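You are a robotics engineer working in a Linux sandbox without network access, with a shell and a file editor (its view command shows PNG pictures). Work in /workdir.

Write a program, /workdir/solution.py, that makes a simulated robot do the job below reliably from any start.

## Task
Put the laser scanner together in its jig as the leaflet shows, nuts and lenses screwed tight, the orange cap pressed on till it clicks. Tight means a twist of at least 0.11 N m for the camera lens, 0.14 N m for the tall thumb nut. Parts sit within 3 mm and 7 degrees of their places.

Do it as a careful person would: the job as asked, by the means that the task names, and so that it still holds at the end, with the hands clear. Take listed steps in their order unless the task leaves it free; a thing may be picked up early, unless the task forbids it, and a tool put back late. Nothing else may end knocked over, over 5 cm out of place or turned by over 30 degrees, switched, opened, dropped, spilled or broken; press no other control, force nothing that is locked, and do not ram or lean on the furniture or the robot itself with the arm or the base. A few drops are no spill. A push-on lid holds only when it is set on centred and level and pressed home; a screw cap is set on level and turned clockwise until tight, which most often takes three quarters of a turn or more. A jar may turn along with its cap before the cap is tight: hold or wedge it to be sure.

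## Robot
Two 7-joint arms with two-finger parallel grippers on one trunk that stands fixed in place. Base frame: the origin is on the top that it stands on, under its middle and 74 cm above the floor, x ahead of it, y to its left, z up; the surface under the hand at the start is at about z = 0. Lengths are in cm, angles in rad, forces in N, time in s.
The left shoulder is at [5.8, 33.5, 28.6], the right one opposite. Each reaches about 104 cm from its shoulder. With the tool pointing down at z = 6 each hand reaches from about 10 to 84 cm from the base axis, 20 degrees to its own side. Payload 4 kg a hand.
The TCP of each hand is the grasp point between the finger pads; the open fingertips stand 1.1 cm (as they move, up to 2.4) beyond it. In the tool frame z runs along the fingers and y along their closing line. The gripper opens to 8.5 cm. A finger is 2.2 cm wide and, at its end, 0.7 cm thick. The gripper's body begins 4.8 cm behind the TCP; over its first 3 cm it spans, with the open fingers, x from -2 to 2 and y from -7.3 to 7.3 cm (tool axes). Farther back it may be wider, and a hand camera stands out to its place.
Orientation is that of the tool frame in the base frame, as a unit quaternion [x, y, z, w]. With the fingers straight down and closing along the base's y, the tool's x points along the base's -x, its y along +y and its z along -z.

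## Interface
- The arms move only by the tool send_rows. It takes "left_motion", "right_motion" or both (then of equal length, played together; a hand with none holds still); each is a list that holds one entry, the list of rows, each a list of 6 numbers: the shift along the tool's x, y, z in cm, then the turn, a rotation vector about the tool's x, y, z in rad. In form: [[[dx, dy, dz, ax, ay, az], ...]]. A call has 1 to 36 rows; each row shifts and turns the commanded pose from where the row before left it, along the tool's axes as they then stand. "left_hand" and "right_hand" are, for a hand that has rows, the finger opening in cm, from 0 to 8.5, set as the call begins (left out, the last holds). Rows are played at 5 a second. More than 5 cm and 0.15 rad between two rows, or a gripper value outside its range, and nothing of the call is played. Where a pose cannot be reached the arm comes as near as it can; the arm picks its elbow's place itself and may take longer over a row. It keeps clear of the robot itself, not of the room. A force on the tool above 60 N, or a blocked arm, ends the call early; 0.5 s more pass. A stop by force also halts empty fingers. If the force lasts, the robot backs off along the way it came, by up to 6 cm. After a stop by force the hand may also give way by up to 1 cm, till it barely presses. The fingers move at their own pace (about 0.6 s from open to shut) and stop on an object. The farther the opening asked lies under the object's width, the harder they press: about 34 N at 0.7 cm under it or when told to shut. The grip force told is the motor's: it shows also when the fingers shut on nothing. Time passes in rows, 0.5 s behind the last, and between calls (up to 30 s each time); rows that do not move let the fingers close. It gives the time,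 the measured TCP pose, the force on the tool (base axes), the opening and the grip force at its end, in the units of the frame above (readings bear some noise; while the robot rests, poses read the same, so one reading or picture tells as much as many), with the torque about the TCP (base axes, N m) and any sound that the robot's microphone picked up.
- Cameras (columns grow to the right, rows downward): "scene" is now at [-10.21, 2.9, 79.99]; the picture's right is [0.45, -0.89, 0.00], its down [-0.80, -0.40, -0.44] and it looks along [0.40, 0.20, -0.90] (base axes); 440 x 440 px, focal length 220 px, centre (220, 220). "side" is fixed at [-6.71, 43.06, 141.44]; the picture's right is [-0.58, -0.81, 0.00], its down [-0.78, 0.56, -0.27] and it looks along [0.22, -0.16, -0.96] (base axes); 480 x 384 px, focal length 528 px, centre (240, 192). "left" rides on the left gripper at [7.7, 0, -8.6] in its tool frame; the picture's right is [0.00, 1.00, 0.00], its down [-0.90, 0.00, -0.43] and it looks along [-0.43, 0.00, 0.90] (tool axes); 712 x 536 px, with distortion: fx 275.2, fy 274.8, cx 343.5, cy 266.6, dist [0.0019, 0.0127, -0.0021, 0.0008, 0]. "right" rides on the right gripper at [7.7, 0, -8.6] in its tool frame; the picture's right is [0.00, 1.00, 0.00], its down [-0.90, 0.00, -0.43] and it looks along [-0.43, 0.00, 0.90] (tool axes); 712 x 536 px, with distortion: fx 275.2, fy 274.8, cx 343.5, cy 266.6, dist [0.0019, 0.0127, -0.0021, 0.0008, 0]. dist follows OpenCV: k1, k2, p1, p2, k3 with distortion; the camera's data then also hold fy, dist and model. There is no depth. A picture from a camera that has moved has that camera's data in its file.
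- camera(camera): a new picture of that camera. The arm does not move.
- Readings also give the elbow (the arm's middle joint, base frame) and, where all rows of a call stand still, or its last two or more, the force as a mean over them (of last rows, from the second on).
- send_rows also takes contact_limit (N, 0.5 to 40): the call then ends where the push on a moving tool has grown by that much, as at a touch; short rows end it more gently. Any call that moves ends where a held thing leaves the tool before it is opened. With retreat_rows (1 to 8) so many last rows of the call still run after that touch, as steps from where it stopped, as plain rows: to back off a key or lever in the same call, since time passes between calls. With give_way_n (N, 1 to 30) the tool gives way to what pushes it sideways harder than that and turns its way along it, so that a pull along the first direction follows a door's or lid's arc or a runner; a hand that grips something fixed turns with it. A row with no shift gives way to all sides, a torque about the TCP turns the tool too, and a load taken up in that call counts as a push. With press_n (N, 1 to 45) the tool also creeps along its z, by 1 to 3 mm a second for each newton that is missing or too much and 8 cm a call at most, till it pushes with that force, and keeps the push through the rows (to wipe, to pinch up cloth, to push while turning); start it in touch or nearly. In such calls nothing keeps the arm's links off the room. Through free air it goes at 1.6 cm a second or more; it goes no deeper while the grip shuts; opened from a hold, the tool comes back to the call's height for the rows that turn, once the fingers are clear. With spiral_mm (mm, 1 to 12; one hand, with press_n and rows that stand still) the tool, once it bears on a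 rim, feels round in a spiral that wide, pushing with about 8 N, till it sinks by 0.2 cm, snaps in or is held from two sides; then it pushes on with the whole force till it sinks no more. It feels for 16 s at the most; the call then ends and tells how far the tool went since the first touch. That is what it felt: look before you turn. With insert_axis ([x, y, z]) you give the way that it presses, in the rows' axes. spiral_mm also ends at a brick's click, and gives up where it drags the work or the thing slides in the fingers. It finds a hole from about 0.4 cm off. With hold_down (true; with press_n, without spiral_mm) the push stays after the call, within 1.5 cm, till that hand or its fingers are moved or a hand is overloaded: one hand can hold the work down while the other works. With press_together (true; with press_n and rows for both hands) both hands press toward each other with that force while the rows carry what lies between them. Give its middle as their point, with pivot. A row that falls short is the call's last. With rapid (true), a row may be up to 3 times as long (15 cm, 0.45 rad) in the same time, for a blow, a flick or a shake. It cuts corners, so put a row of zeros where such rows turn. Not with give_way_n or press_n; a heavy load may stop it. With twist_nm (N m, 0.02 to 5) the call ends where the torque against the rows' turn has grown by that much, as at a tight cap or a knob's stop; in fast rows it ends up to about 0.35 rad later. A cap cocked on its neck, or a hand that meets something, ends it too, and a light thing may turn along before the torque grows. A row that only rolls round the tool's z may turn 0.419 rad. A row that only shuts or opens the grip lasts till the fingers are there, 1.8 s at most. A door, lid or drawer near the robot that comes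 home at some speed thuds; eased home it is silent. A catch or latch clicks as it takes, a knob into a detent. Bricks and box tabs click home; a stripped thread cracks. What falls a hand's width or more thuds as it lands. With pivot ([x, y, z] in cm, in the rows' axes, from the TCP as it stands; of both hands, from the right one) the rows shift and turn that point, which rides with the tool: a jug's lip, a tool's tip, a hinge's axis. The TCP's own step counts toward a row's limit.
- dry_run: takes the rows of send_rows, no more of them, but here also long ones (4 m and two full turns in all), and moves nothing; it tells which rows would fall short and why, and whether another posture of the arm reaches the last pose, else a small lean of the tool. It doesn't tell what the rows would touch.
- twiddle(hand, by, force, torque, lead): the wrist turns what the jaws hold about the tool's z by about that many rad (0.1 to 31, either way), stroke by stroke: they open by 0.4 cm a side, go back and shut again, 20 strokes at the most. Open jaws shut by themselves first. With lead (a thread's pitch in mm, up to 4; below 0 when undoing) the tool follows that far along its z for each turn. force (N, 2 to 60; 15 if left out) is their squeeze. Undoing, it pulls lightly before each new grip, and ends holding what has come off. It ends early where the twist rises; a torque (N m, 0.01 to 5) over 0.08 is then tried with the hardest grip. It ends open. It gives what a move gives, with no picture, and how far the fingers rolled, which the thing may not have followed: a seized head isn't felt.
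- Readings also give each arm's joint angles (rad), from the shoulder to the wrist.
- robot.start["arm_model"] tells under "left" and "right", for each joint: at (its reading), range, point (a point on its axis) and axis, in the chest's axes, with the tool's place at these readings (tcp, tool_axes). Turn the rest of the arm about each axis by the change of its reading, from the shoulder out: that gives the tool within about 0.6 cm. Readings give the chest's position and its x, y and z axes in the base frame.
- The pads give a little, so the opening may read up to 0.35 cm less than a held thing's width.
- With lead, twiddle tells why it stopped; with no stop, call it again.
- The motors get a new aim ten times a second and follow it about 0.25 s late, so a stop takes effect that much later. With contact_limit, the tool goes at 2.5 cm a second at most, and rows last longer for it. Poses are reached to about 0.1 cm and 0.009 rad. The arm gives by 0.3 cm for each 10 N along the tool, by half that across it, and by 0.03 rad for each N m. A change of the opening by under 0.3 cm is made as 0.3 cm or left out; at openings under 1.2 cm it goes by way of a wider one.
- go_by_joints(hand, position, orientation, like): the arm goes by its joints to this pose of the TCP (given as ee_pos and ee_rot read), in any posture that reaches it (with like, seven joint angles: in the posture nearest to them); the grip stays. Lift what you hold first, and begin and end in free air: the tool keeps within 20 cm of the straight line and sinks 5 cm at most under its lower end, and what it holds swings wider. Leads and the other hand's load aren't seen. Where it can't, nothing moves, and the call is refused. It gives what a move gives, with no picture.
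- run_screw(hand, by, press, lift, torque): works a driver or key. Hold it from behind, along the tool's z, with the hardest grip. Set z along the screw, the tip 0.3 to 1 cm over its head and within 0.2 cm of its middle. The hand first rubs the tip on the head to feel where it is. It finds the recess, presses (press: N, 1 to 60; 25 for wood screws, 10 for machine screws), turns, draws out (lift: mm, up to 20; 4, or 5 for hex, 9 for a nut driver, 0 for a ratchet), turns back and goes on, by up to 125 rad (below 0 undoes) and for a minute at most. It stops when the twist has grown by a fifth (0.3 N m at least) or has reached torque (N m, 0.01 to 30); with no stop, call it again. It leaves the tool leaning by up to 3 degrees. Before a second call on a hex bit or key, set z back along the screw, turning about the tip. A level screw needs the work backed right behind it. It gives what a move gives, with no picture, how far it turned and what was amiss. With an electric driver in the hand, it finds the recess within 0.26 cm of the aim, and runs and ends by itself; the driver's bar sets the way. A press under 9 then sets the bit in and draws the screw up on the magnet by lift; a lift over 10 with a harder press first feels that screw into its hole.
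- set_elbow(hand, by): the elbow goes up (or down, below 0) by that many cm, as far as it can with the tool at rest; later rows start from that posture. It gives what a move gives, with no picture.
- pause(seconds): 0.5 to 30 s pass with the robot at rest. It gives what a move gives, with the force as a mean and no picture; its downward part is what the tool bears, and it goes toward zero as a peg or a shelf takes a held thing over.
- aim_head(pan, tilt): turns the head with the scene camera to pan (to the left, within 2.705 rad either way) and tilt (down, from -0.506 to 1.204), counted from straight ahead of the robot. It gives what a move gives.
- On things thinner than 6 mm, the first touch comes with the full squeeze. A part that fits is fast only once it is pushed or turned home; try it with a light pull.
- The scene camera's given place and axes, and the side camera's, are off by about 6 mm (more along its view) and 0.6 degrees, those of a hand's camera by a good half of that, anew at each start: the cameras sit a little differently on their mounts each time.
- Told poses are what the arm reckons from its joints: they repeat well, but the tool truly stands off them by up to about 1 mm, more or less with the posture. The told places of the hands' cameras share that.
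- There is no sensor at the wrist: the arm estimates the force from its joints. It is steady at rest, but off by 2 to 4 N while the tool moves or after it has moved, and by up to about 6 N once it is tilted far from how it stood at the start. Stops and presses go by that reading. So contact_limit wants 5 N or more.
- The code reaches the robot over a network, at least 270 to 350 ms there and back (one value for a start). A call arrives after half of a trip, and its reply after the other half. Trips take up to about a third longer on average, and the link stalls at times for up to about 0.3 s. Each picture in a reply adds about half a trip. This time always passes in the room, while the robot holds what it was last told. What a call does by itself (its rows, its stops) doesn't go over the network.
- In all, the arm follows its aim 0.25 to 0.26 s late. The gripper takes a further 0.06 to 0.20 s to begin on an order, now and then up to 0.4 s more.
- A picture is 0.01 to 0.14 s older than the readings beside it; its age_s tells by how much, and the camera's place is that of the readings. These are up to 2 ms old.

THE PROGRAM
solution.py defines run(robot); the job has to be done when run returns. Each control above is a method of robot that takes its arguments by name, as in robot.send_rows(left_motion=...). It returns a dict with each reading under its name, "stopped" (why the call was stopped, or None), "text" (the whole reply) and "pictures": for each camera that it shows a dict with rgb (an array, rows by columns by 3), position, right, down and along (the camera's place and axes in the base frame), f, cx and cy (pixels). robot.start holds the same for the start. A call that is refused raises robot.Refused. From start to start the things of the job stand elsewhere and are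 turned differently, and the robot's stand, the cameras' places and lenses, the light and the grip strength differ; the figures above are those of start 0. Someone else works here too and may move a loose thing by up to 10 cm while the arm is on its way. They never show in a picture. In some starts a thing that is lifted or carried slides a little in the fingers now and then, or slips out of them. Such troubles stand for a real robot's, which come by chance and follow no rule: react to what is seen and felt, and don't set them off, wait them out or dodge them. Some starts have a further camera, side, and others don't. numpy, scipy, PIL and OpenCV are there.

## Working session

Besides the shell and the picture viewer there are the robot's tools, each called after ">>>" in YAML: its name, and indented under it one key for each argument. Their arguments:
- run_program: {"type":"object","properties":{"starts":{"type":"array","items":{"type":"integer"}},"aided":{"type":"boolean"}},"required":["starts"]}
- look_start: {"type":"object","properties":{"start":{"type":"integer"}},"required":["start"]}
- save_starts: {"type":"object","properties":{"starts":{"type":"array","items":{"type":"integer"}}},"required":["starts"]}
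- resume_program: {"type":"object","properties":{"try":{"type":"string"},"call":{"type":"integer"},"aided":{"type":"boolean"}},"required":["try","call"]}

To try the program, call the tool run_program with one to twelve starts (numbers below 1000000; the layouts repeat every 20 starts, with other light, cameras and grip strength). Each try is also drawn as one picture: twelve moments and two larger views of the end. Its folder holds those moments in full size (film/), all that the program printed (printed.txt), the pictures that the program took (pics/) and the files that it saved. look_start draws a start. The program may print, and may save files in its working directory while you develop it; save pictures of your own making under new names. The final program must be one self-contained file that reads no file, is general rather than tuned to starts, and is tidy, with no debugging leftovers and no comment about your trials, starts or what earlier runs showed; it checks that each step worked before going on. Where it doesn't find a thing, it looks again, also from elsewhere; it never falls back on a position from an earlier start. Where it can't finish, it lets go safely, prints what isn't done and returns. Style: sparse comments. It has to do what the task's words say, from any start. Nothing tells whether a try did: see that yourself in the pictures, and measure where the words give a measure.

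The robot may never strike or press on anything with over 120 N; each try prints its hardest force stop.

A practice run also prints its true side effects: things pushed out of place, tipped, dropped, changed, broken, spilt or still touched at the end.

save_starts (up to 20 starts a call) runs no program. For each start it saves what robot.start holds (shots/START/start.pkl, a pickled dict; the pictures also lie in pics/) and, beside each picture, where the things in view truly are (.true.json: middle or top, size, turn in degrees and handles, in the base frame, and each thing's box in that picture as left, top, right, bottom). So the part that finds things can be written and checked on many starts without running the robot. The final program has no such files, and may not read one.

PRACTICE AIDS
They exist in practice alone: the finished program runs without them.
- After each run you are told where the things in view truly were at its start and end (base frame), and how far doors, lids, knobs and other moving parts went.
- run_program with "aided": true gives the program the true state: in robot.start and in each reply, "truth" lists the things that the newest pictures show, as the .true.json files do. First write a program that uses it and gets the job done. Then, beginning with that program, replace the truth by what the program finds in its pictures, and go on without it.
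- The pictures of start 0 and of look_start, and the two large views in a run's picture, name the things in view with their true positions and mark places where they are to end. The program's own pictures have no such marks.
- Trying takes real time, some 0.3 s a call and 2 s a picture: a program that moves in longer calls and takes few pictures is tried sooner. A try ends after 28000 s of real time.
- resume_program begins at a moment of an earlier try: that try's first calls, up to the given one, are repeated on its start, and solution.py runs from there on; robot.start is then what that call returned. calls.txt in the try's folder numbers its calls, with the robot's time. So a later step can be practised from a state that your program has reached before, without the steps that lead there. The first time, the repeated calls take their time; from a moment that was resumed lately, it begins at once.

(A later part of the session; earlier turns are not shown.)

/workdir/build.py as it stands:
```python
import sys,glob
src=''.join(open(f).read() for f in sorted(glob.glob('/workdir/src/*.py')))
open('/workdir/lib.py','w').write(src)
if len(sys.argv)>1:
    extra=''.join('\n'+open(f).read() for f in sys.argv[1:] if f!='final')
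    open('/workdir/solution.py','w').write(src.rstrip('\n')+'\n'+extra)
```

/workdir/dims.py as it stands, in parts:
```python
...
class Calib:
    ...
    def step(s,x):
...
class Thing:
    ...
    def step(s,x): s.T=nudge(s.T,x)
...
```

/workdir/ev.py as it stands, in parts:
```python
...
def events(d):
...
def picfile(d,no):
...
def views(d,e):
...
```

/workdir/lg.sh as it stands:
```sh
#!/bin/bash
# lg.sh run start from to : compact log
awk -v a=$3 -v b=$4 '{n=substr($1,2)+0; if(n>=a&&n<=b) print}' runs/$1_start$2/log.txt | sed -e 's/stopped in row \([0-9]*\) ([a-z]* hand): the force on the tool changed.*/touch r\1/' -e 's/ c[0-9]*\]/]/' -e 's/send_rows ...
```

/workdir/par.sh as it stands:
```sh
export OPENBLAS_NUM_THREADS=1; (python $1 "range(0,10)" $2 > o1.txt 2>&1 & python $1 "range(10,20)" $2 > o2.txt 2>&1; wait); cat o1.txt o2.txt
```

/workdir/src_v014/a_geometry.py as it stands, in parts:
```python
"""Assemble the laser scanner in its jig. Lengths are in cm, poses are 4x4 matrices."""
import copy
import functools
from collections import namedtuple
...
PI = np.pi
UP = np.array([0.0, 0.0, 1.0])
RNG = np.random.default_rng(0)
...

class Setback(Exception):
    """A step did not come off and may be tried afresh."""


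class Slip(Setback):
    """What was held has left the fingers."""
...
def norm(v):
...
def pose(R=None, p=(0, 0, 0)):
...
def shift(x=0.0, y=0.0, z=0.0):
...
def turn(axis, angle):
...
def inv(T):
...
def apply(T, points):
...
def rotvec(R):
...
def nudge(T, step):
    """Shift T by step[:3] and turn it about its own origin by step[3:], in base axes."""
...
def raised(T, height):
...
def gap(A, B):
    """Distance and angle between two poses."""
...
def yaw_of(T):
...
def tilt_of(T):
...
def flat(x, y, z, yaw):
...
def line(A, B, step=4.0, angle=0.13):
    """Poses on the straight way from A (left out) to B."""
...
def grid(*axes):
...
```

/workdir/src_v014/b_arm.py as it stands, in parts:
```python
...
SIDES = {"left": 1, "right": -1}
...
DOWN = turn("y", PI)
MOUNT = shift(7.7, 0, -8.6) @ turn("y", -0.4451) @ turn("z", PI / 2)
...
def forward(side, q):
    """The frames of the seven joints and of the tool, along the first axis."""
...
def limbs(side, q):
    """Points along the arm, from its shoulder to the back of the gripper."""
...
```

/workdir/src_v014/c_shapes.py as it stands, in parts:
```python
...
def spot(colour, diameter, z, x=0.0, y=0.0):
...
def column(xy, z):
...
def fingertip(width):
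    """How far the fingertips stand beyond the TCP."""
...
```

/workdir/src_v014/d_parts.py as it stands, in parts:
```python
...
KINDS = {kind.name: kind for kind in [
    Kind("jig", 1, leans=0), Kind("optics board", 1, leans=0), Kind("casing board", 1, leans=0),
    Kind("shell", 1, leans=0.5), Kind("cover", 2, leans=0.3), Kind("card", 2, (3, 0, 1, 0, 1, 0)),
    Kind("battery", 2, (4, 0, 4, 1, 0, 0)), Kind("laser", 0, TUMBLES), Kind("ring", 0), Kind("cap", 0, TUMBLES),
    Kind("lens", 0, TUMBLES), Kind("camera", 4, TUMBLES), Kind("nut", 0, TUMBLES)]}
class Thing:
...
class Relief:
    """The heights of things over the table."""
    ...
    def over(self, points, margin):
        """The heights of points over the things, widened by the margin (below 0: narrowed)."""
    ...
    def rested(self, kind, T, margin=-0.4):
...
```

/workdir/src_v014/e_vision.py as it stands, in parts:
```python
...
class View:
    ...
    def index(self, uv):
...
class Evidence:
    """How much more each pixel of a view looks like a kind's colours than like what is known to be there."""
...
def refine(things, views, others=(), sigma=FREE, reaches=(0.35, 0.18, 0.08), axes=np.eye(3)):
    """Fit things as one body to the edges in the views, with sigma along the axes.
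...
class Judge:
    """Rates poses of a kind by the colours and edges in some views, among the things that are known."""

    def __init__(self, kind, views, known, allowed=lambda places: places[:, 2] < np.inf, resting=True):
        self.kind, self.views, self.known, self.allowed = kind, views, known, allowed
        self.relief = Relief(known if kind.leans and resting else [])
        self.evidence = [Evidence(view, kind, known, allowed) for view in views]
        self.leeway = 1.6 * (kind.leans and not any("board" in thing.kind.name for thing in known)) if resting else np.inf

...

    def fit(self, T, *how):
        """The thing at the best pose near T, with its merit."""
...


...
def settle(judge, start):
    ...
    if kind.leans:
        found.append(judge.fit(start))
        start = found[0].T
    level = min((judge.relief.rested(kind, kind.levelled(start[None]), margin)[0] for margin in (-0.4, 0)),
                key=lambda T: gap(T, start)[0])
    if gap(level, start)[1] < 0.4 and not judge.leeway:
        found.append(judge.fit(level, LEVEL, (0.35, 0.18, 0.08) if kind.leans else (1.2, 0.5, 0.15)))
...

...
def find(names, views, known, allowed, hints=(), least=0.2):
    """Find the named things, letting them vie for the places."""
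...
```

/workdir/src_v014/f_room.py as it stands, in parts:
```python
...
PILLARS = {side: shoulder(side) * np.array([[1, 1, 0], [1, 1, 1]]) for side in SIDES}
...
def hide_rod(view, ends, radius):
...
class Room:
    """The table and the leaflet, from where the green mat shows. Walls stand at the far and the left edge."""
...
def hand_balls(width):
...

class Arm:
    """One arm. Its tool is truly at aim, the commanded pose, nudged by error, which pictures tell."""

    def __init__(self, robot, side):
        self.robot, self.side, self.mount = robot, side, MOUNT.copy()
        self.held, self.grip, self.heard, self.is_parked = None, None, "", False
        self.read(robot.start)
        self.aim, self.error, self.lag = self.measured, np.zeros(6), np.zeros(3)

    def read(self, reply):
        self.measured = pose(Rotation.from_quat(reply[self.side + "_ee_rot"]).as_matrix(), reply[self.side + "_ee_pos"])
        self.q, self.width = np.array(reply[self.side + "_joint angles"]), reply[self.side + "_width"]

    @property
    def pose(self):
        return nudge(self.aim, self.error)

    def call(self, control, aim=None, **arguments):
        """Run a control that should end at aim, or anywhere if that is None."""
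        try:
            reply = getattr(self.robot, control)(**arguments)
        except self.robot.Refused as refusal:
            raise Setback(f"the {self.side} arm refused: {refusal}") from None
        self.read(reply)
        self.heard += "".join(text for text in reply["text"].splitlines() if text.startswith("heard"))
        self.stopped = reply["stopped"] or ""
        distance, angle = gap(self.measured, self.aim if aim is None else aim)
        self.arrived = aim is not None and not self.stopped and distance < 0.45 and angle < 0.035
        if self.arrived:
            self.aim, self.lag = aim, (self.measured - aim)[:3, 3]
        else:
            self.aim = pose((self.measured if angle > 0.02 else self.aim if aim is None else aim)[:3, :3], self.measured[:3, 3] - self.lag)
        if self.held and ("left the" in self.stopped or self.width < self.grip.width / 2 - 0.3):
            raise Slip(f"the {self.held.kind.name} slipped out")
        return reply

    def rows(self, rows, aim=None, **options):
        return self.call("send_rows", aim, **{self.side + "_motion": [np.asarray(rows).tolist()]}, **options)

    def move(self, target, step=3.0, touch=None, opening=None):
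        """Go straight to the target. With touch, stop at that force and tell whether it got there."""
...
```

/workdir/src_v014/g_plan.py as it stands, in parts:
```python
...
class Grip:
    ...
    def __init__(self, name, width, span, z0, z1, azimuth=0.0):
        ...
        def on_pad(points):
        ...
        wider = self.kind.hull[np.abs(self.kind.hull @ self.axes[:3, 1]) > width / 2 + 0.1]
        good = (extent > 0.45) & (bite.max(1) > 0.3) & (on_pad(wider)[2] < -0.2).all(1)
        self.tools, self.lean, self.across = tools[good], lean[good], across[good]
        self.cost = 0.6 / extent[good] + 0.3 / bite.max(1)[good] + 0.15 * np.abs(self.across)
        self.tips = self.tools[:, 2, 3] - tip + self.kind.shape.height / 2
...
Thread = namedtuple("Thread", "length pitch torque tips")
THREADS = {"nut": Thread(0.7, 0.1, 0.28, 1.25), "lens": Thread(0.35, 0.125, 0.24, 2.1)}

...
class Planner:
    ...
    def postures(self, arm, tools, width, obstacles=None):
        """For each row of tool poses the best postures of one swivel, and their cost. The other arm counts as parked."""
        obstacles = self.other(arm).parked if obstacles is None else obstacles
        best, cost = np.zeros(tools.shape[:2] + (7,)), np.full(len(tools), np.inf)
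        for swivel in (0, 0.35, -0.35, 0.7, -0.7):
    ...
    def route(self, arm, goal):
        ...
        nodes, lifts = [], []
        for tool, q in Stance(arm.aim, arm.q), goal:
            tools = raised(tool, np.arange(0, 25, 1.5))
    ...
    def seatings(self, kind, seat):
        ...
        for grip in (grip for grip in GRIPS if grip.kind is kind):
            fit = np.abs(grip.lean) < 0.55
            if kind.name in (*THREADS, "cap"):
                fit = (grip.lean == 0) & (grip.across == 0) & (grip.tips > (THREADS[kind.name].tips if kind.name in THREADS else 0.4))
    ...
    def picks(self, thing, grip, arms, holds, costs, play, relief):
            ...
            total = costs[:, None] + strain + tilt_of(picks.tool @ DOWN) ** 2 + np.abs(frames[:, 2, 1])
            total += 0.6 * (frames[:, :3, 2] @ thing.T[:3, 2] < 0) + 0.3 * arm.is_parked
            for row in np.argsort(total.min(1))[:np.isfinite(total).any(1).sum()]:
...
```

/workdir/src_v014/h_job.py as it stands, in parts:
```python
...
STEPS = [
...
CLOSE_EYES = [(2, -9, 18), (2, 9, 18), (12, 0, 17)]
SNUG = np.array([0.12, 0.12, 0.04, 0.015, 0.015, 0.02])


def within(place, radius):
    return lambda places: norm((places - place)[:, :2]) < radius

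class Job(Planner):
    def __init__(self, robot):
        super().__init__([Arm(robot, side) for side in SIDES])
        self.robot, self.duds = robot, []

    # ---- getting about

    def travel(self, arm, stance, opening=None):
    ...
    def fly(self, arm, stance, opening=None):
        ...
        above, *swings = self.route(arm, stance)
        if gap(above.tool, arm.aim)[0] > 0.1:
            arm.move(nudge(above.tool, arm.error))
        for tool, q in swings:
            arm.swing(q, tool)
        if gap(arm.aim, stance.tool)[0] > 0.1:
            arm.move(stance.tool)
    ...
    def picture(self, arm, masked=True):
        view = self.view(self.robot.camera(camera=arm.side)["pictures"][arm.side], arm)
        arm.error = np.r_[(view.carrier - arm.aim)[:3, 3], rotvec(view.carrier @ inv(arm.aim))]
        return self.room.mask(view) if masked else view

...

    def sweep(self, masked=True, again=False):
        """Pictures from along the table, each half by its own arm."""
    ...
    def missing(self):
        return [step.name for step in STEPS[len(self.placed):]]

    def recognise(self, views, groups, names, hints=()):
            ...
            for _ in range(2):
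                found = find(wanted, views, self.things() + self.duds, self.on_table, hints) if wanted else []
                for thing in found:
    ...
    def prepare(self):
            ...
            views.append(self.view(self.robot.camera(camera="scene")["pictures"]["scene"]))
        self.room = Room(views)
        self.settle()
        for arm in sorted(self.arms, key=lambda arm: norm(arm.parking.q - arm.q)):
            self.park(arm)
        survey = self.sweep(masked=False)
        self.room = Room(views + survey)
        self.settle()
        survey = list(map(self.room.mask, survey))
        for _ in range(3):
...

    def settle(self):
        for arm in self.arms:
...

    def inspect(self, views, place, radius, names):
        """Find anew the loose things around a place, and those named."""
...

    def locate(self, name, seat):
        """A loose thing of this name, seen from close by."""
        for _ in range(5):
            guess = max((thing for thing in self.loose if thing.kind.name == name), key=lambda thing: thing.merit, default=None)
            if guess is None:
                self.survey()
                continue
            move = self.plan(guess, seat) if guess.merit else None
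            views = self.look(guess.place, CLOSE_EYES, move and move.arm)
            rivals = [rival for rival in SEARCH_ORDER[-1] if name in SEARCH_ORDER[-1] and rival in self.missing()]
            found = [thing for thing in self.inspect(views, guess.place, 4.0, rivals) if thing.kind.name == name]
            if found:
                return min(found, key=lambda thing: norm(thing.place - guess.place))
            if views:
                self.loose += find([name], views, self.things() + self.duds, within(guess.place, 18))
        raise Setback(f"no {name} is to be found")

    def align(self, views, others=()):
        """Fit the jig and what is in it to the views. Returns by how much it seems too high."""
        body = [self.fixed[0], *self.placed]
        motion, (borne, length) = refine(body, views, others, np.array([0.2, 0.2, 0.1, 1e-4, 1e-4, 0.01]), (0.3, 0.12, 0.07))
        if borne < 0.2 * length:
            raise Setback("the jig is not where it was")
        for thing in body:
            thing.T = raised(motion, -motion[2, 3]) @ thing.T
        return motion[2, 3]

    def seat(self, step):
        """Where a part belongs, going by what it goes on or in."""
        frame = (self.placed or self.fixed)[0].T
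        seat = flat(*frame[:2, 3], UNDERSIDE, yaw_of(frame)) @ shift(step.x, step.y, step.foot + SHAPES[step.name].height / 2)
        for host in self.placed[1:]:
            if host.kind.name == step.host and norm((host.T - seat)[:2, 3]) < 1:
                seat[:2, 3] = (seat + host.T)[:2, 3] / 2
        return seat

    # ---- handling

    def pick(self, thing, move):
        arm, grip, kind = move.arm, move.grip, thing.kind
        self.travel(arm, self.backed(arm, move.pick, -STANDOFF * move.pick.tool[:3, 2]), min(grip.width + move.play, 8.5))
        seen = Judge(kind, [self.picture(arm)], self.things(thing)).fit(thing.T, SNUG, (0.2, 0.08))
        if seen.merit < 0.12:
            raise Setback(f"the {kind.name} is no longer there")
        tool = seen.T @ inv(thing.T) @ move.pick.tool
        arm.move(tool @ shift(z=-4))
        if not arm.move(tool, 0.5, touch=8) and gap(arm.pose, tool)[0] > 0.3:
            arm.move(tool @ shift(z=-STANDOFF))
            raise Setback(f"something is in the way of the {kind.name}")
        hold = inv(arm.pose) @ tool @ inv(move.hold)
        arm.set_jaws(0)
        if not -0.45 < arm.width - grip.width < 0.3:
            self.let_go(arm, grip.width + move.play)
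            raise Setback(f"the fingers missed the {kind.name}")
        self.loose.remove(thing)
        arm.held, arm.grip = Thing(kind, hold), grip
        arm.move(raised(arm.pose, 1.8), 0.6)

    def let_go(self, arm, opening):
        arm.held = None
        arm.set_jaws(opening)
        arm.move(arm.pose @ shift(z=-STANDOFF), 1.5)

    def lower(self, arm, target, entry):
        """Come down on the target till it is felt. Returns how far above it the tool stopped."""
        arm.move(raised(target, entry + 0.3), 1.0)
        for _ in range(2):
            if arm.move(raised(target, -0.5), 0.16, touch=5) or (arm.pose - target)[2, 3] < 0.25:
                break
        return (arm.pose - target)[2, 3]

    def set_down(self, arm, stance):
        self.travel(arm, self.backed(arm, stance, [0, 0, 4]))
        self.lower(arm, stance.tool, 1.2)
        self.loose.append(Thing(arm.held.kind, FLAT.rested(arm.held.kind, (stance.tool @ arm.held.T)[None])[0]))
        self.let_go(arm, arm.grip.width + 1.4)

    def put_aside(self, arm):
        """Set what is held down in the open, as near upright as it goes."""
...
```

```bash
cd /workdir && python - <<'E'
import re
p='src/f_room.py'; s=open(p).read()
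i=s.index('class Arm:')
s=s[:i]+'''class Arm:
    """One arm. pose is that of its tool as the pictures have it; its readings fall short of that by bias."""
    GUARD = 20

    def __init__(self, robot, side):
        self.robot, self.side, self.mount, self.bias = robot, side, MOUNT.copy(), np.zeros(3)
        self.held = self.grip = self.parking = None
        self.stopped, self.heard, self.is_parked = "", "", False
        self.told, self.q, self.width = self.readings(robot.start)
        self.pose = self.told

    def readings(self, reply):
        turned, place, q, width = (reply[f"{self.side}_{name}"] for name in ("ee_rot", "ee_pos", "joint angles", "width"))
        return pose(Rotation.from_quat(turned).as_matrix(), place), np.array(q), width

    def correct(self, T):
        self.pose, self.bias = T, (T - self.told)[:3, 3]

    def is_at(self, goal, leeway=0.45):
        distance, angle = gap(self.pose, goal)
        return not self.stopped and distance < leeway and angle < 0.035

    def call(self, control, goal=None, **arguments):
        """Run a control. The goal, where the readings bear it out, is known more finely than they are."""
        try:
            reply = getattr(self.robot, control)(**arguments)
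        except self.robot.Refused as refusal:
            raise Setback(f"the {self.side} arm refused: {refusal}") from None
        self.told, self.q, self.width = self.readings(reply)
        self.heard += "".join(text for text in reply["text"].splitlines() if text.startswith("heard"))
        self.stopped = reply["stopped"] or ""
        self.pose = shift(*self.bias) @ self.told
        if goal is not None and self.is_at(goal, 0.2):
            self.pose = goal
        if self.held and ("left the" in self.stopped or self.width < self.grip.width / 2 - 0.3):
            raise Slip(f"the {self.held.kind.name} slipped out")
        return reply

    def rows(self, rows, goal=None, **options):
        return self.call("send_rows", goal, **{self.side + "_motion": [rows.tolist()]}, **options)

    def move(self, target, step=3.0, touch=None):
        """Go straight to the target. With touch, stop at that force and tell whether it got there."""
        limit = touch or self.GUARD * int(target[2, 3] < self.pose[2, 3] - 0.3)
        for _ in range(2):
            path = np.r_[[self.pose], line(self.pose, target, max(step, gap(self.pose, target)[0] / 35))]
            steps = inv(path[:-1]) @ path[1:]
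            self.rows(np.c_[steps[:, :3, 3], rotvec(steps)], target, **({"contact_limit": limit} if limit else {}))
            if self.stopped or self.is_at(target, 0.2):
                break
            limit = limit or self.GUARD
        if not touch and not self.is_at(target):
            raise Setback(f"the {self.side} arm fell short: {self.stopped}")
        return self.is_at(target)

    def swing(self, posture, target):
        """Go by the joints."""
        self.call("go_by_joints", target, hand=self.side, position=(target[:3, 3] - self.bias).tolist(),
                  orientation=Rotation.from_matrix(target[:3, :3]).as_quat().tolist(), like=posture.tolist())
        if not self.is_at(target):
            raise Setback(f"the {self.side} arm fell short: {self.stopped}")

    def set_jaws(self, opening):
        self.rows(np.zeros((2, 6)), self.pose, **{self.side + "_hand": float(min(opening, 8.5))})

    def press(self, force, **options):
        """Push straight down."""
        down = (-self.pose[2, :3]).tolist()
        self.rows(np.zeros((7, 6)), press_n=force, **({"insert_axis": down} if down[2] < 0.995 else {}), **options)

    def twiddle(self, by, torque, pitch):
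        """Turn what is between the jaws along its thread. Returns how far the fingers rolled."""
        reply = self.call("twiddle", hand=self.side, by=by, force=15, torque=torque, lead=float(np.copysign(10 * pitch, by)))
        return abs(reply.get("fingers rolled", 0))

    def balls(self, stance=None):
        """Balls that cover the arm, as it is or in another stance."""
        tool, q = stance or (self.pose, self.q)
        hand = hand_balls(8.5)
        return np.r_[column(limbs(self.side, q), 5.0), column(apply(tool, hand[:, :3]), hand[:, 3])]

    def hide(self, view, own):
        joints = forward(self.side, self.q)[[1, 3, 5, 7], :3, 3]
        for ends, radius in zip([PILLARS[self.side], *zip(joints, joints[1:])], (6, 6.5) if own else (6, 6.5, 6.5, 10)):
            hide_rod(view, ends, radius)
'''
open(p,'w').write(s)

p='src/a_geometry.py'; s=open(p).read()
s=s.replace('''class Setback(Exception):
    """A step did not come off and may be tried afresh."""
''','''class Defeat(Exception):
    """The job can't be finished."""


class Setback(Defeat):
    """A step did not come off and may be tried afresh."""
''').replace("import copy\n","import contextlib\nimport copy\n")
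open(p,'w').write(s)

p='src/g_plan.py'; s=open(p).read()
s=s.replace('''        obstacles = self.other(arm).parked if obstacles is None else obstacles
''','''        if obstacles is None:
            obstacles = self.other(arm).balls(self.other(arm).parking)
''').replace("Stance(arm.aim, arm.q)","Stance(arm.pose, arm.q)")
s=s.replace('''        good = (extent > 0.45) & (bite.max(1) > 0.3) & (on_pad(wider)[2] < -0.2).all(1)''',
'''        enough = bite.max(1) > 0.13 if 0 < span < 0.2 else (extent > 0.45) & (bite.max(1) > 0.3)
        good = enough & (on_pad(wider)[2] < -0.2).all(1)''')
s=s.replace("self.cost = 0.6 / extent[good] +","self.cost = 0.6 / np.maximum(extent[good], 0.2) +")
s=s.replace('''            fit = np.abs(grip.lean) < 0.55
''','''            fit = np.abs(grip.lean) < (0.95 if grip.width > 7.5 else 0.55)
''')
s+='''
    def clearing(self, thing):
        """A neighbour that may be in the thing's way, and a move that takes it into the open."""
        def spacing(other):
            return other.kind.shape.distance(apply(inv(other.T) @ thing.T, thing.kind.hull)).min()

        for other in sorted((other for other in self.loose if other is not thing and spacing(other) < 4), key=spacing):
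            for move in self.detours(other, Relief(self.things(other)), 0.8, self.arms, 2):
                return other, move
        raise Setback(f"the {thing.kind.name} can't be got at")
'''
s=s.replace('''THREADS = {"nut": Thread(0.7, 0.1, 0.28, 1.25), "lens": Thread(0.35, 0.125, 0.24, 2.1)}''','''THREADS = {"nut": Thread(0.7, 0.1, 0.26, 1.25), "lens": Thread(0.35, 0.125, 0.24, 2.1)}''')
open(p,'w').write(s)

p='src/e_vision.py'; s=open(p).read()
s=s.replace('''    """Rates poses of a kind by the colours and edges in some views, among the things that are known."""

    def __init__(self, kind, views, known, allowed=lambda places: places[:, 2] < np.inf, resting=True):
        self.kind, self.views, self.known, self.allowed = kind, views, known, allowed
        self.relief = Relief(known if kind.leans and resting else [])
        self.evidence = [Evidence(view, kind, known, allowed) for view in views]
''','''    """Rates poses of a kind by the colours and edges in some views.

    A loose thing has to rest on what is known, and to account for the pixels better than that does.
    """

    def __init__(self, kind, views, known, allowed=lambda places: places[:, 2] < np.inf, loose=True):
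        self.kind, self.views, self.known, self.allowed = kind, views, known, allowed
        self.relief = Relief(known if kind.leans and loose else [])
        self.evidence = [Evidence(view, kind, known if loose else [], allowed) for view in views]
''').replace('''for thing in known)) if resting else np.inf''','''for thing in known)) if loose else np.inf''')
s=s.replace('''        found.append(judge.fit(start))
        start = found[0].T
''','''        found.append(judge.fit(start))
        start = found[0].T
        if np.ptp(judge.relief.over(apply(start, kind.hull) * [1, 1, 0], 0.2)) < 0.1 and not judge.leeway:
            found[0].merit *= 0.85
''')
open(p,'w').write(s)
E
grep -n "leeway" src/*.py
```

```text
src/e_vision.py:314:        self.leeway = 1.6 * (kind.leans and not any("board" in thing.kind.name for thing in known)) if loose else np.inf
src/e_vision.py:320:        amiss = np.maximum(-self.relief.over(hull, -0.4).min(-1), self.relief.over(hull, 0.2).min(-1) - self.leeway)
src/e_vision.py:355:        if np.ptp(judge.relief.over(apply(start, kind.hull) * [1, 1, 0], 0.2)) < 0.1 and not judge.leeway:
src/e_vision.py:359:    if gap(level, start)[1] < 0.4 and not judge.leeway:
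src/f_room.py:106:    def is_at(self, goal, leeway=0.45):
src/f_room.py:108:        return not self.stopped and distance < leeway and angle < 0.035
```

```bash
cd /workdir && python - <<'E'
p='src/h_job.py'; s=open(p).read()
def rep(a,b,cnt=1):
    global s
    assert s.count(a)>=1,a
    s=s.replace(a,b)
def cut(a,b,new):
    global s
    i=s.index(a); j=s.index(b,i) if b else len(s)
    s=s[:i]+new+s[j:]
rep('''SNUG = np.array([0.12, 0.12, 0.04, 0.015, 0.015, 0.02])
''','''SNUG = np.array([0.12, 0.12, 0.04, 0.015, 0.015, 0.02])
GRIPPED = np.array([0.08, 0.04, 0.06, 0.005, 0.025, 0.005])
FINE = (0.2, 0.08)
''')
rep('''class Job(Planner):
    def __init__(self, robot):
        super().__init__([Arm(robot, side) for side in SIDES])
        self.robot, self.duds = robot, []
''','''class Job(Planner):
    """Things of merit 0 are only supposed to be where they are: they have fallen, or been let go and not yet checked."""

    def __init__(self, robot):
        super().__init__([Arm(robot, side) for side in SIDES])
        self.robot, self.setbacks = robot, 0
''')
rep('''        if gap(above.tool, arm.aim)[0] > 0.1:
            arm.move(nudge(above.tool, arm.error))''','''        if gap(above.tool, arm.pose)[0] > 0.1:
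            arm.move(above.tool)''')
rep("if gap(arm.aim, stance.tool)[0] > 0.1:","if gap(arm.pose, stance.tool)[0] > 0.1:")
rep("        arm.error = np.r_[(view.carrier - arm.aim)[:3, 3], rotvec(view.carrier @ inv(arm.aim))]\n","        arm.correct(view.carrier)\n")
rep('''    def sweep(self, masked=True, again=False):''','''    def look_closely(self, aim, arm):
        """After a setback, from another side."""
        return self.look(aim, CLOSE_EYES, arm, RNG.uniform(-PI, PI) if self.setbacks else None)

    def sweep(self, masked=True, again=False):''')
rep("self.things() + self.duds","self.things()")
rep('''        return [step.name for step in STEPS[len(self.placed):]]''','''        return [step.name for step in STEPS[sum(part.merit > 0 for part in self.placed):]]''')
cut("    def settle(self):","    def inspect",'''    def furnish(self, views):
        self.room = Room(views)
        for arm in self.arms:
            arm.parking = self.parking(arm)

''')
rep('''        self.room = Room(views)
        self.settle()
''','''        self.furnish(views)
''')
rep('''        self.room = Room(views + survey)
        self.settle()
''','''        self.furnish(views + survey)
''')
cut("    def locate(self","    def seat(self",'''    def locate(self, name, seat):
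        """A loose thing of this name, seen from close by. One that has gone astray comes first."""
        nearby = []
        for _ in range(6):
            guesses = nearby or [thing for thing in self.loose if thing.kind.name == name]
            if not guesses:
                self.survey()
                continue
            guess = max(guesses, key=lambda thing: thing.merit or np.inf)
            move = self.plan(guess, seat) if guess.merit else None
            views = self.look_closely(guess.place, move and move.arm)
            if guess.merit:
                rivals = [rival for rival in SEARCH_ORDER[-1] if name in SEARCH_ORDER[-1] and rival in self.missing()]
                found = [thing for thing in self.inspect(views, guess.place, 4.0, rivals) if thing.kind.name == name]
                if found:
                    return self.righted(min(found, key=lambda thing: norm(thing.place - guess.place)))
            else:
                self.loose.remove(guess)
            nearby = find([name], views, self.things(), within(guess.place, 18)) if views else []
            self.loose += nearby
        raise Setback(f"no {name} is to be found")

    def righted(self, thing):
        """Where its top and bottom look alike, a thing is taken to stand upright, or to have toppled off its board."""
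        top = 50 * UP + sum(thing.place - board.place for board in self.fixed if board.kind.name == "casing board")
        thing.T = max(thing.T @ thing.kind.alikes, key=lambda T: round(T[:3, 2] @ top, 3))
        return thing

    def align(self, views, others=()):
        """Fit the jig and what is in it to the views. Returns by how much it seems too high."""
        body = [self.fixed[0], *self.placed]
        motion, (borne, length) = refine([thing for thing in body if thing.merit], views, others,
                                         np.array([0.2, 0.2, 0.1, 1e-4, 1e-4, 0.01]), (0.3, 0.12, 0.07))
        if borne < 0.2 * length:
            raise Setback("the jig can't be made out")
        for thing in body:
            thing.T = raised(motion, -motion[2, 3]) @ thing.T
        return motion[2, 3]

''')
cut("    def pick(self",None,'''    def pick(self, thing, move):
        arm, grip, kind = move.arm, move.grip, thing.kind
        self.travel(arm, self.backed(arm, move.pick, -STANDOFF * move.pick.tool[:3, 2]), min(grip.width + move.play, 8.5))
        seen = Judge(kind, [self.picture(arm)], self.things(thing)).fit(thing.T, SNUG, FINE)
        if seen.merit < 0.08:
            raise Setback(f"the {kind.name} is no longer there")
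        tool = seen.T @ inv(thing.T) @ move.pick.tool
        goal = raised(tool, -0.12 * (np.ptp(apply(thing.T, kind.hull)[:, 2]) < 0.5))
        arm.move(goal @ shift(z=-4))
        for _ in range(2):
            if arm.move(goal, 0.5, touch=8) or gap(arm.pose, goal)[0] < 0.3:
                break
        else:
            arm.move(goal @ shift(z=-STANDOFF))
            raise Setback(f"something is in the way of the {kind.name}")
        arm.set_jaws(0)
        if not -0.45 < arm.width - grip.width < 0.3 + 0.1 * (grip.width > 5):
            self.let_go(arm, grip.width + move.play)
            raise Setback(f"the fingers missed the {kind.name}")
        self.loose.remove(thing)
        arm.held, arm.grip = Thing(kind, inv(arm.pose) @ tool @ inv(move.hold)), grip
        arm.move(raised(arm.pose, 1.8), 0.6)

    def let_go(self, arm, opening):
        arm.held = None
        arm.set_jaws(opening)
        arm.move(arm.pose @ shift(z=-STANDOFF), 1.5)

    def lower(self, arm, target, entry):
        """Come down on the target till it is felt there, or twice at one height."""
        arm.move(raised(target, entry + 0.3), 1.0, touch=10)
        height = np.inf
        for _ in range(4):
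            arrived = arm.move(raised(target, -0.5), 0.16, touch=5)
            before, height = height, (arm.pose - target)[2, 3]
            if arrived or height < 0.25 or before - height < 0.15:
                break

    def set_down(self, arm, stance):
        self.travel(arm, self.backed(arm, stance, [0, 0, 4]))
        self.lower(arm, stance.tool, 1.2)
        self.loose.append(Thing(arm.held.kind, FLAT.rested(arm.held.kind, (stance.tool @ arm.held.T)[None])[0]))
        self.let_go(arm, arm.grip.width + 1.4)

    def put_aside(self, arm):
        """Set what is held down in the open, as near upright as it goes."""
        relief = Relief(self.things())
        for face in sorted((face for face, _, _ in arm.grip.rests), key=tilt_of):
            _, stance = self.spot(arm, arm.grip, inv(arm.held.T), face, arm.pose[:3, 3], relief, [arm])
            if stance:
                return self.set_down(arm, stance)
        raise Setback(f"there is no place for the {arm.held.kind.name}")

    def sight_held(self, arm, view):
        """Find how the part sits between the pads. Tells whether it has slid since it was last seen."""
        tool, taken, tips = arm.pose, arm.held.T, shift(z=fingertip(arm.grip.width) - 0.5)
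        judge = Judge(arm.held.kind, [view], [], loose=False)
        firm = judge.fit(tool @ taken, GRIPPED, FINE, tool[:3, :3])
        sunk, pitch = grid([0, 0.35, 0.7, 1.1], [-0.25, -0.12, 0, 0.12, 0.25])
        slid = max((judge.fit(T, GRIPPED * [1, 1, 2, 1, 2, 1], FINE, tool[:3, :3])
                    for T in raised(tool, -sunk) @ tips @ turn("y", pitch) @ inv(tips) @ taken), key=lambda thing: thing.merit)
        distance, angle = gap(slid.T, firm.T)
        has_slid = slid.merit > 1.15 * firm.merit + 0.03 and (distance > 0.25 or angle > 0.07)
        arm.held.T = inv(tool) @ (slid if has_slid else firm).T
        return has_slid

    def hover(self, arm, step):
        """Bring the held part over its seat. Returns the turn in which it is to go in."""
        grip, hold = arm.grip, arm.held.T
        turns = grip.turns[grip.turns[:, 2, 2] > 0]
        (cost, stances), = self.reaches([arm], grip, inv(hold)[None], self.seat(step) @ turns, grip.width + RELEASE,
                                        Relief(self.things()))
        askew = tilt_of(DOWN @ hold) > 0.08 or norm(hold[:2, 3]) > 0.25
        if not np.isfinite(cost).any() or step.name in THREADS and askew:
            raise Setback(f"the {step.name} can't be put in as it is held")
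        number = cost.argmin()
        self.travel(arm, self.backed(arm, Stance(stances.tool[0, number], stances.q[0, number]), [0, 0, step.entry + 3]))
        return turns[number]

    def insert(self, arm, step):
        """Put the held part in its seat, or on the start of its thread."""
        stop = THREADS[step.name].length if step.name in THREADS else 0
        turned, arm.heard = self.hover(arm, step), ""
        for _ in range(4):
            arm.move(raised(self.seat(step) @ turned @ inv(arm.held.T), step.entry + 1.3), 1.0)
            view = self.picture(arm)
            if self.sight_held(arm, view):
                turned = self.hover(arm, step)
                continue
            arm.correct(raised(arm.pose, -self.align([view], [Thing(arm.held.kind, arm.pose @ arm.held.T)])))
            start = raised(self.seat(step) @ turned @ inv(arm.held.T), stop)
            self.lower(arm, start, step.entry - stop)
            for options in {}, {"spiral_mm": 4}:
                arm.press(13 if step.name == "cap" else 8, **options)
                if (arm.pose - start)[2, 3] < min(0.35, (step.entry - stop) / 2 + 0.03) or "snap" in arm.heard:
                    return
            arm.move(raised(arm.pose, 1.5), 0.5)
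        raise Setback(f"the {step.name} won't go in")

    def screw(self, arm, step):
        """Turn the part down its thread till it has twice stopped at the torque; if that goes amiss, off again."""
        thread, part, axis = THREADS[step.name], arm.held, arm.pose @ arm.held.T
        lowest = self.seat(step)[2, 3] - part.kind.shape.height / 2 + thread.tips + 0.1 + fingertip(arm.grip.width)
        arm.held, whole, turned, stops = None, 2 * PI * thread.length / thread.pitch, 0.0, 0
        while turned < 1.5 * whole + 8:
            rolled = arm.twiddle(13 if turned else 3, thread.torque, thread.pitch)
            stopped = "torque asked" in arm.stopped or "too hard" in arm.stopped
            turned, stops = turned + max(rolled, 0.5), stops + stopped
            if "hold nothing" in arm.stopped:
                self.loose.append(Thing(part.kind, self.seat(step), 0))
                self.let_go(arm, arm.grip.width + RELEASE)
                raise Setback(f"the {step.name} has come off")
            if stopped and stops > 1 and (rolled < 0.8 or turned > 0.8 * whole):
                if turned > 0.5 * whole:
                    return
                break
            height = lowest + thread.length * max(1 - turned / whole, 0)
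            arm.move(flat(*axis[:2, 3], height, yaw_of(arm.pose) + PI) @ DOWN, 0.5, touch=10)
        for _ in range(6):
            arm.twiddle(-13, 1.0, thread.pitch)
            if abs(arm.width - arm.grip.width) < 0.35:
                arm.held = part
                arm.move(raised(arm.pose, 2.5), 0.5)
                raise Setback(f"the {step.name} doesn't draw tight")
        self.let_go(arm, arm.grip.width + RELEASE)
        raise Defeat(f"the {step.name} is jammed on its thread")

    def click(self, arm, cap):
        """Push on the cap's top with shut fingers. Tells whether it has clicked."""
        for force in (18, 28):
            if "snap" not in arm.heard:
                arm.set_jaws(0)
                self.lower(arm, pose(arm.pose[:3, :3], cap.place + (cap.kind.shape.height / 2 + fingertip(0)) * UP), 1.0)
                arm.press(force)
                arm.move(raised(arm.pose, 5))
        return "snap" in arm.heard

    def review(self, arm, part):
        """Tell whether the part is seen in its place, and note where the parts that take others have settled."""
        views, known = self.look_closely(part.place, arm), self.things(part)
        self.align(views, [part])
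        judge, sigma = Judge(part.kind, views, known, loose=False), SNUG * [1, 1, 2, 2, 2, 1]
        fits = [judge.fit(raised(part.T, height), sigma, FINE) for height in (0, 0.7)]
        if fits[0].merit < 0.33:
            fits += [judge.fit(thing.T, sigma, FINE) for thing in find([part.kind.name], views, known, within(part.place, 3))]
        best = max(fits, key=lambda thing: thing.merit * (1.1 if thing is fits[0] else 1))
        distance, angle = part.kind.gap(best.T, part.T)
        if best.merit < 0.2 or distance > 0.3 or angle > 0.12:
            return False
        for thing in self.placed:
            if thing is part or thing.kind.name in ("shell", "camera", "laser"):
                thing.T = refine([thing], views, self.things(thing), SNUG * [1, 1, 0.1, 0.01, 0.01, 0.5], FINE)[0] @ thing.T
        return True

    # ---- the steps

    def carry(self, step):
        """Take the step's part to its seat, or a stage nearer."""
        thing = self.locate(step.name, self.seat(step))
        move = self.plan(thing, self.seat(step))
        if move is None:
            thing, move = self.clearing(thing)
        arm = move.arm
        self.pick(thing, move)
        if move.outcome:
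            return self.set_down(arm, move.outcome)
        self.insert(arm, step)
        if step.name in THREADS:
            self.screw(arm, step)
        self.placed.append(Thing(thing.kind, self.seat(step), float(step.name in THREADS)))
        self.let_go(arm, arm.grip.width + RELEASE)

    def advance(self):
        arm = min(self.arms, key=lambda arm: arm.is_parked)
        if arm.held:
            self.put_aside(arm)
        elif self.placed and not self.placed[-1].merit:
            part = self.placed[-1]
            part.merit = float(self.click(arm, part) if part.kind.name == "cap" else self.review(arm, part))
            if not part.merit:
                self.loose.append(self.placed.pop())
                raise Setback(f"the {part.kind.name} is not in its place")
        else:
            self.carry(STEPS[len(self.placed)])

    def recover(self, setback):
        """Note what has fallen. After every third setback, search the whole table for the part."""
        self.setbacks += 1
        if self.setbacks % 3 == 0:
            self.loose = [thing for thing in self.loose if thing.kind.name not in self.missing()[:1]]
        for arm in self.arms:
            if arm.held and isinstance(setback, Slip):
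                self.loose.append(Thing(arm.held.kind, pose(p=arm.pose[:3, 3] * [1, 1, 0] + UP), 0))
                arm.held = None

    def assemble(self):
        for left in range(len(STEPS), 0, -1):
            self.setbacks, trouble = 0, "it won't be brought into a hold that serves"
            for _ in range(24):
                try:
                    self.advance()
                except Setback as setback:
                    self.recover(setback)
                    trouble = setback
                if len(self.missing()) < left:
                    break
            else:
                raise Defeat(trouble)

    def retire(self, arm):
        """Set down what is held, if need be right below, and clear the way."""
        if arm.held:
            with contextlib.suppress(Setback):
                self.put_aside(arm)
        with contextlib.suppress(Setback):
            if arm.held:
                arm.move(raised(arm.pose, -arm.pose[2, 3]), 0.5, touch=8)
                self.let_go(arm, arm.grip.width + RELEASE)
            if arm.parking and not arm.is_parked:
                self.park(arm)


def run(robot):
    job = Job(robot)
    try:
        job.prepare()
        job.assemble()
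    except Defeat as defeat:
        print(f"Not done: {', '.join(job.missing())}; {defeat}.")
    for arm in job.arms:
        job.retire(arm)
''')
open(p,'w').write(s)
E
python build.py && python -c "import lib"; cat t24.py | head -40
```

```text
from ev import *
ims=[]
for d,name,k in [('014_start7','laser',0),('014_start7','nut',0),('014_start5','shell',0),('014_start9','shell',0),('014_start18','battery',0),('014_start4','card',0)]:
    es=[e for e in events(d) if e['what']=='held' and e['held'][0][0]==name]
    e=es[k]; v=views(d,e)[0]
    T=e['tool']@e['held'][0][1]
    ims.append(overlay(v,[(SHAPES[name],T)],e['tool'][:3,3]+[0,0,-2],7 if name!='shell' else 11,480))
vis.sheet(ims,3,'v/a.png')
```

```bash
cd /workdir && python - <<'E'
p='src/h_job.py'; s=open(p).read()
s=s.replace(" < 0.3 + 0.1 * (grip.width > 5):"," < 0.3:")
s=s.replace("if thing.kind.name not in self.missing()[:1]]","if thing.kind.name != self.missing()[0] or not thing.merit]")
s=s.replace('''        if self.setbacks % 3 == 0:''','''        if self.setbacks % 3 == 0 and self.missing():''')
open(p,'w').write(s)
p='src/g_plan.py'; s=open(p).read()
s=s.replace("total += 0.6 * (frames","total += 3 * (frames")
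open(p,'w').write(s)
E
python build.py; cat > t32.py <<'E'
from ev import *
import sys,time,types
rng=np.random.default_rng(1)
starts=[0,1,4,5,7,9,11,18,3,17]
for s in [starts[i] for i in range(10) if i*2 in eval(sys.argv[1])]:
    d=f'014_start{s}'; M=pickle.load(open(f'cache/m014_{s}.pkl','rb'))
    for e in events(d):
        if e['what']!='held': continue
        v=views(d,e)[0]; side='left' if 'left' in picfile(d,v.no) else 'right'; v.mount=M[side]
        name,T,_=e['held'][0]
        def go(T):
            arm=types.SimpleNamespace(pose=e['tool'],held=Thing(KINDS[name],T),grip=types.SimpleNamespace(width=e['width']))
            t=time.process_time(); r=Job.sight_held(None,arm,v); return r,arm.held.T,time.process_time()-t
        r0,T0,c=go(T)
        out=f'{s:2d} {e["n"]:3d} {name:7s} lean {np.degrees(PI-tilt_of(e["tool"])):2.0f} c{c:.1f} '+(f'SLID {(T0-T)[:3,3]} {np.degrees(gap(T0,T)[1]):.0f}' if r0 else '-')
        tips=shift(z=fingertip(e['width'])-0.5)
        for sunk,pitch in ((0.45,0),(0.8,0),(rng.uniform(0,0.8),rng.choice([-1,1])*rng.uniform(0.1,0.25))):
            P=inv(inv(e['tool'])@raised(e['tool'],-sunk)@tips@turn('y',pitch)@inv(tips))@T0
            r,T1,_=go(P); dd=(e['tool']@T1-e['tool']@T0)[:3,3]; a=np.degrees(KINDS[name].gap(T1,T0)[1])
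            bad=norm(dd[:2])>0.12 or abs(dd[2])>0.17 or a>3.5
            out+=f' | {"ok" if not bad else "BAD"}'+(f' ({sunk:.2f},{pitch:.2f}) {int(r)} xy{norm(dd[:2]):.2f} z{dd[2]:.2f} a{a:.0f}' if bad else '')
        print(out,flush=True)
E
time bash par.sh t32.py > o.txt; grep -c . o.txt; grep -E "SLID|BAD" o.txt | cut -c1-190; awk '{print $6,$7}' o.txt | grep -o "c[0-9.]*" | sort | uniq -c | tr '\n' ' '
```

```text
88
 0  92 card    lean  0 c0.1 - | BAD (0.45,0.00) 0 xy0.12 z0.42 a1 | BAD (0.80,0.00) 0 xy0.05 z0.83 a0 | BAD (0.76,0.15) 0 xy0.04 z0.77 a9
 0 199 laser   lean  0 c0.1 - | BAD (0.45,0.00) 0 xy0.08 z0.46 a4 | ok | ok
 0 255 laser   lean  0 c0.1 - | BAD (0.45,0.00) 0 xy0.09 z0.45 a4 | BAD (0.80,0.00) 1 xy0.08 z0.44 a6 | ok
 1  95 card    lean 15 c0.2 - | BAD (0.45,0.00) 0 xy0.14 z0.42 a1 | BAD (0.80,0.00) 0 xy0.02 z0.81 a1 | BAD (0.60,-0.17) 0 xy0.04 z0.76 a11
 1 189 battery lean  8 c0.1 - | BAD (0.45,0.00) 0 xy0.16 z0.40 a1 | ok | BAD (0.78,-0.24) 1 xy0.11 z-0.29 a1
 4  95 card    lean  7 c0.1 - | BAD (0.45,0.00) 0 xy0.13 z0.39 a1 | BAD (0.80,0.00) 0 xy0.05 z0.76 a1 | BAD (0.62,-0.19) 0 xy0.06 z0.71 a11
 4 127 battery lean  0 c0.1 - | ok | BAD (0.80,0.00) 0 xy0.02 z0.80 a3 | ok
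 4 157 laser   lean  0 c0.1 - | BAD (0.45,0.00) 0 xy0.10 z0.44 a3 | ok | BAD (0.37,-0.11) 0 xy0.06 z0.40 a5
 4 500 cap     lean  0 c0.1 SLID [ 0.07 -0.   -0.11] 6 | ok | ok | BAD (0.70,0.17) 1 xy0.17 z0.25 a1
 4 529 lens    lean  0 c0.2 - | ok | ok | BAD (0.22,0.20) 1 xy0.04 z-0.03 a4
 5  63 shell   lean  0 c0.8 SLID [-0.09  0.    0.6 ] 1 | ok | ok | ok
 7 127 battery lean  7 c0.1 - | BAD (0.45,0.00) 1 xy0.06 z-0.71 a22 | BAD (0.80,0.00) 1 xy0.08 z0.00 a15 | BAD (0.02,-0.24) 0 xy0.20 z0.08 a13
 7 362 nut     lean  0 c0.1 - | BAD (0.45,0.00) 0 xy0.18 z0.31 a1 | ok | ok
 9  62 shell   lean  0 c0.8 SLID [0.06 0.   0.72] 1 | ok | ok | ok
 9 128 card    lean  0 c0.1 - | BAD (0.45,0.00) 0 xy0.11 z0.44 a0 | BAD (0.80,0.00) 0 xy0.04 z0.85 a1 | BAD (0.34,-0.16) 0 xy0.12 z0.34 a9
 9 160 battery lean  0 c0.1 - | BAD (0.45,0.00) 0 xy0.13 z0.43 a1 | BAD (0.80,0.00) 1 xy0.08 z-0.45 a17 | BAD (0.44,0.10) 1 xy0.08 z-0.45 a17
11  95 card    lean  0 c0.1 - | BAD (0.45,0.00) 0 xy0.11 z0.42 a1 | BAD (0.80,0.00) 0 xy0.01 z0.80 a0 | BAD (0.16,-0.14) 0 xy0.07 z0.16 a8
11 131 battery lean 15 c0.1 - | BAD (0.45,0.00) 1 xy0.02 z-0.53 a15 | BAD (0.80,0.00) 1 xy0.07 z-0.38 a15 | BAD (0.60,-0.17) 1 xy0.04 z-0.47 a15
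11 185 laser   lean  0 c0.1 - | BAD (0.45,0.00) 0 xy0.10 z0.45 a4 | ok | ok
11 305 nut     lean  0 c0.1 - | ok | ok | BAD (0.62,-0.19) 1 xy0.13 z-0.19 a0
11 390 ring    lean  0 c0.1 - | BAD (0.45,0.00) 0 xy0.15 z0.27 a0 | ok | ok
11 423 ring    lean  0 c0.1 - | BAD (0.45,0.00) 0 xy0.18 z0.37 a0 | ok | ok
11 521 cap     lean  0 c0.1 - | BAD (0.45,0.00) 1 xy0.14 z-0.23 a7 | BAD (0.80,0.00) 1 xy0.17 z-0.26 a6 | ok
18  94 card    lean  0 c0.2 - | BAD (0.45,0.00) 0 xy0.13 z0.44 a0 | BAD (0.80,0.00) 0 xy0.03 z0.84 a0 | BAD (0.64,0.13) 0 xy0.02 z0.64 a7
18 128 battery lean 22 c0.1 SLID [-0.24  0.01  0.24] 15 | ok | ok | ok
18 160 laser   lean  0 c0.1 - | BAD (0.45,0.00) 0 xy0.08 z0.46 a4 | BAD (0.80,0.00) 1 xy0.07 z0.43 a4 | ok
18 399 ring    lean  0 c0.1 - | BAD (0.45,0.00) 0 xy0.15 z0.30 a0 | ok | ok
18 554 cap     lean  0 c0.1 - | BAD (0.45,0.00) 1 xy0.04 z-0.07 a6 | BAD (0.80,0.00) 1 xy0.05 z0.07 a6 | BAD (0.17,-0.22) 1 xy0.03 z-0.07 a5
 3  95 card    lean  0 c0.1 - | BAD (0.45,0.00) 0 xy0.11 z0.42 a1 | BAD (0.80,0.00) 0 xy0.01 z0.81 a0 | BAD (0.30,0.15) 0 xy0.17 z0.32 a7
 3 128 battery lean  7 c0.1 - | BAD (0.45,0.00) 0 xy0.15 z0.39 a1 | ok | BAD (0.55,0.16) 0 xy0.05 z0.53 a10
 3 158 laser   lean  0 c0.1 - | BAD (0.45,0.00) 0 xy0.11 z0.43 a3 | ok | ok
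17  61 shell   lean  0 c0.7 - | BAD (0.45,0.00) 0 xy0.04 z0.17 a1 | ok | ok
17  95 card    lean  0 c0.1 - | BAD (0.45,0.00) 0 xy0.13 z0.44 a1 | BAD (0.80,0.00) 0 xy0.02 z0.81 a1 | BAD (0.51,-0.22) 0 xy0.04 z0.51 a12
17 126 battery lean  7 c0.1 - | BAD (0.45,0.00) 1 xy0.01 z0.14 a4 | BAD (0.80,0.00) 0 xy0.16 z0.80 a2 | ok
17 160 laser   lean  0 c0.1 - | BAD (0.45,0.00) 0 xy0.10 z0.43 a3 | ok | BAD (0.80,0.14) 1 xy0.05 z-0.18 a1
17 326 nut     lean  1 c0.1 - | BAD (0.45,0.00) 1 xy0.04 z0.11 a4 | BAD (0.80,0.00) 1 xy0.02 z0.13 a4 | BAD (0.29,0.17) 0 xy0.04 z0.27 a6
17 357 nut     lean  0 c0.1 - | ok | ok | BAD (0.29,-0.13) 0 xy0.16 z0.21 a5
     56 c0.1      20 c0.2       3 c0.7       8 c0.8       1 c0.9 
real	0m47.562s
user	1m27.441s
sys	0m0.283s
```

```bash
cd /workdir && for s in 1 5; do n=$(grep -m1 "left the tool" runs/014_start$s/log.txt | sed 's/^\[\([0-9]*\) .*/\1/'); ./lg.sh 014 $s $((n-3)) $((n+12)) 230; echo; done
```

```text
[143 t340] . left {left_hand: 0.0} p [24.27 79.44 3.98] F [0.9 1.3 2.4] w 1.01 g 33.2 
[144 t342] insert
[146 t345] . go_by_joints left {} p [32.37 70.85 8.76] F [3.3 -0.6 1.9] w 0.0 g 24.9 STOP stopped (left hand): the held thing left the tool; the commanded pose is now the measured one stopped (left hand): the held thing left the t
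[146 t345] !!! SETBACK Slip the battery slipped out @ [assemble, attempt, insert, travel, fly, swing, call]
[146 t345] === attempt Step(name=battery, x=0, y=-1.88, foot=0.35, entry=0.9, host=shell)
[147 t347] . left {left_hand: 8.5} p [32. 71.16 8.79] F [0.7 1.9 1.4] w 8.52 g 0.1 
[153 t355] find [battery] pics [41, 42, 43]
[153 t355] 0.72 battery [31.16 70.07 0.53] tilt 86 | true tilt 90 err [-0.14 -0.13 0.03] dyaw -0.4
[153 t355] plan left w7.0 play 1.4 cost 5.1 lean 26 hold [-0.28 -0. 1.91] table [30.59 75.88 2.45] lean 60
[153 t355] pick
[155 t360] fit pick 0.61 pics [44] moved [0.04 -0.08 -0.05] 1.5deg battery [31.2 69.99 0.48] tilt 87 | true tilt 90 err [-0.1 -0.21 -0.02] dyaw -0.4
[157 t364] . left {contact_limit: 8} p [31.76 71.02 2.06] F [-0.5 -1.5 0. ] w 8.52 g 0.1 
[158 t366] . left {left_hand: 0.0} p [31.76 71.07 2.09] F [0. 0.1 1.2] w 7.01 g 34.5 

[91 t262] . left {contact_limit: 8} p [25.68 73.39 2.34] F [0.7 -0.1 0.3] w 7.24 g 0.0 
[92 t263] . left {left_hand: 0.0} p [25.69 73.39 2.35] F [0.5 0.3 0. ] w 5.8 g 44.6 
[93 t265] . left {} p [25.69 73.41 4.19] F [0.5 1.5 -0.3] w 0.0 g 35.8 STOP stopped in row 4 (left hand): the held thing left the tool; the commanded pose is now the measured one stopped in row 4 (left hand): the held thing left t
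[93 t265] !!! SETBACK Slip the shell slipped out @ [assemble, attempt, pick, move, rows, call]
[93 t265] === attempt Step(name=shell, x=0, y=0, foot=0, entry=0.9, host=jig)
[94 t267] . left {left_hand: 8.5} p [25.68 73.41 4.18] F [0.5 1.4 -0.2] w 8.52 g 0.1 
[100 t275] find [shell] pics [26, 27, 28]
[100 t275] 0.95 shell [25.54 73.46 2.52] tilt 0 | true tilt 0 err [-0.16 -0.03 0.02] dyaw -0.4
[100 t275] plan left w5.8 play 1.4 cost 1.9 lean 0 hold [-0. 0. -0.26] seat
[100 t275] pick
[101 t280] . left {left_hand: 7.199999999999999} p [28.64 76.48 9.39] F [-0.5 0.1 -1.3] w 7.24 g 0.0 
[103 t283] fit pick 0.71 pics [29] moved [0.02 -0.03 0.04] 0.3deg shell [25.55 73.43 2.56] tilt 0 | true tilt 0 err [-0.15 -0.06 0.06] dyaw -0.4
[105 t288] . left {contact_limit: 8} p [25.69 73.41 2.36] F [-1.5 1.2 0.8] w 7.24 g 0.0 
```

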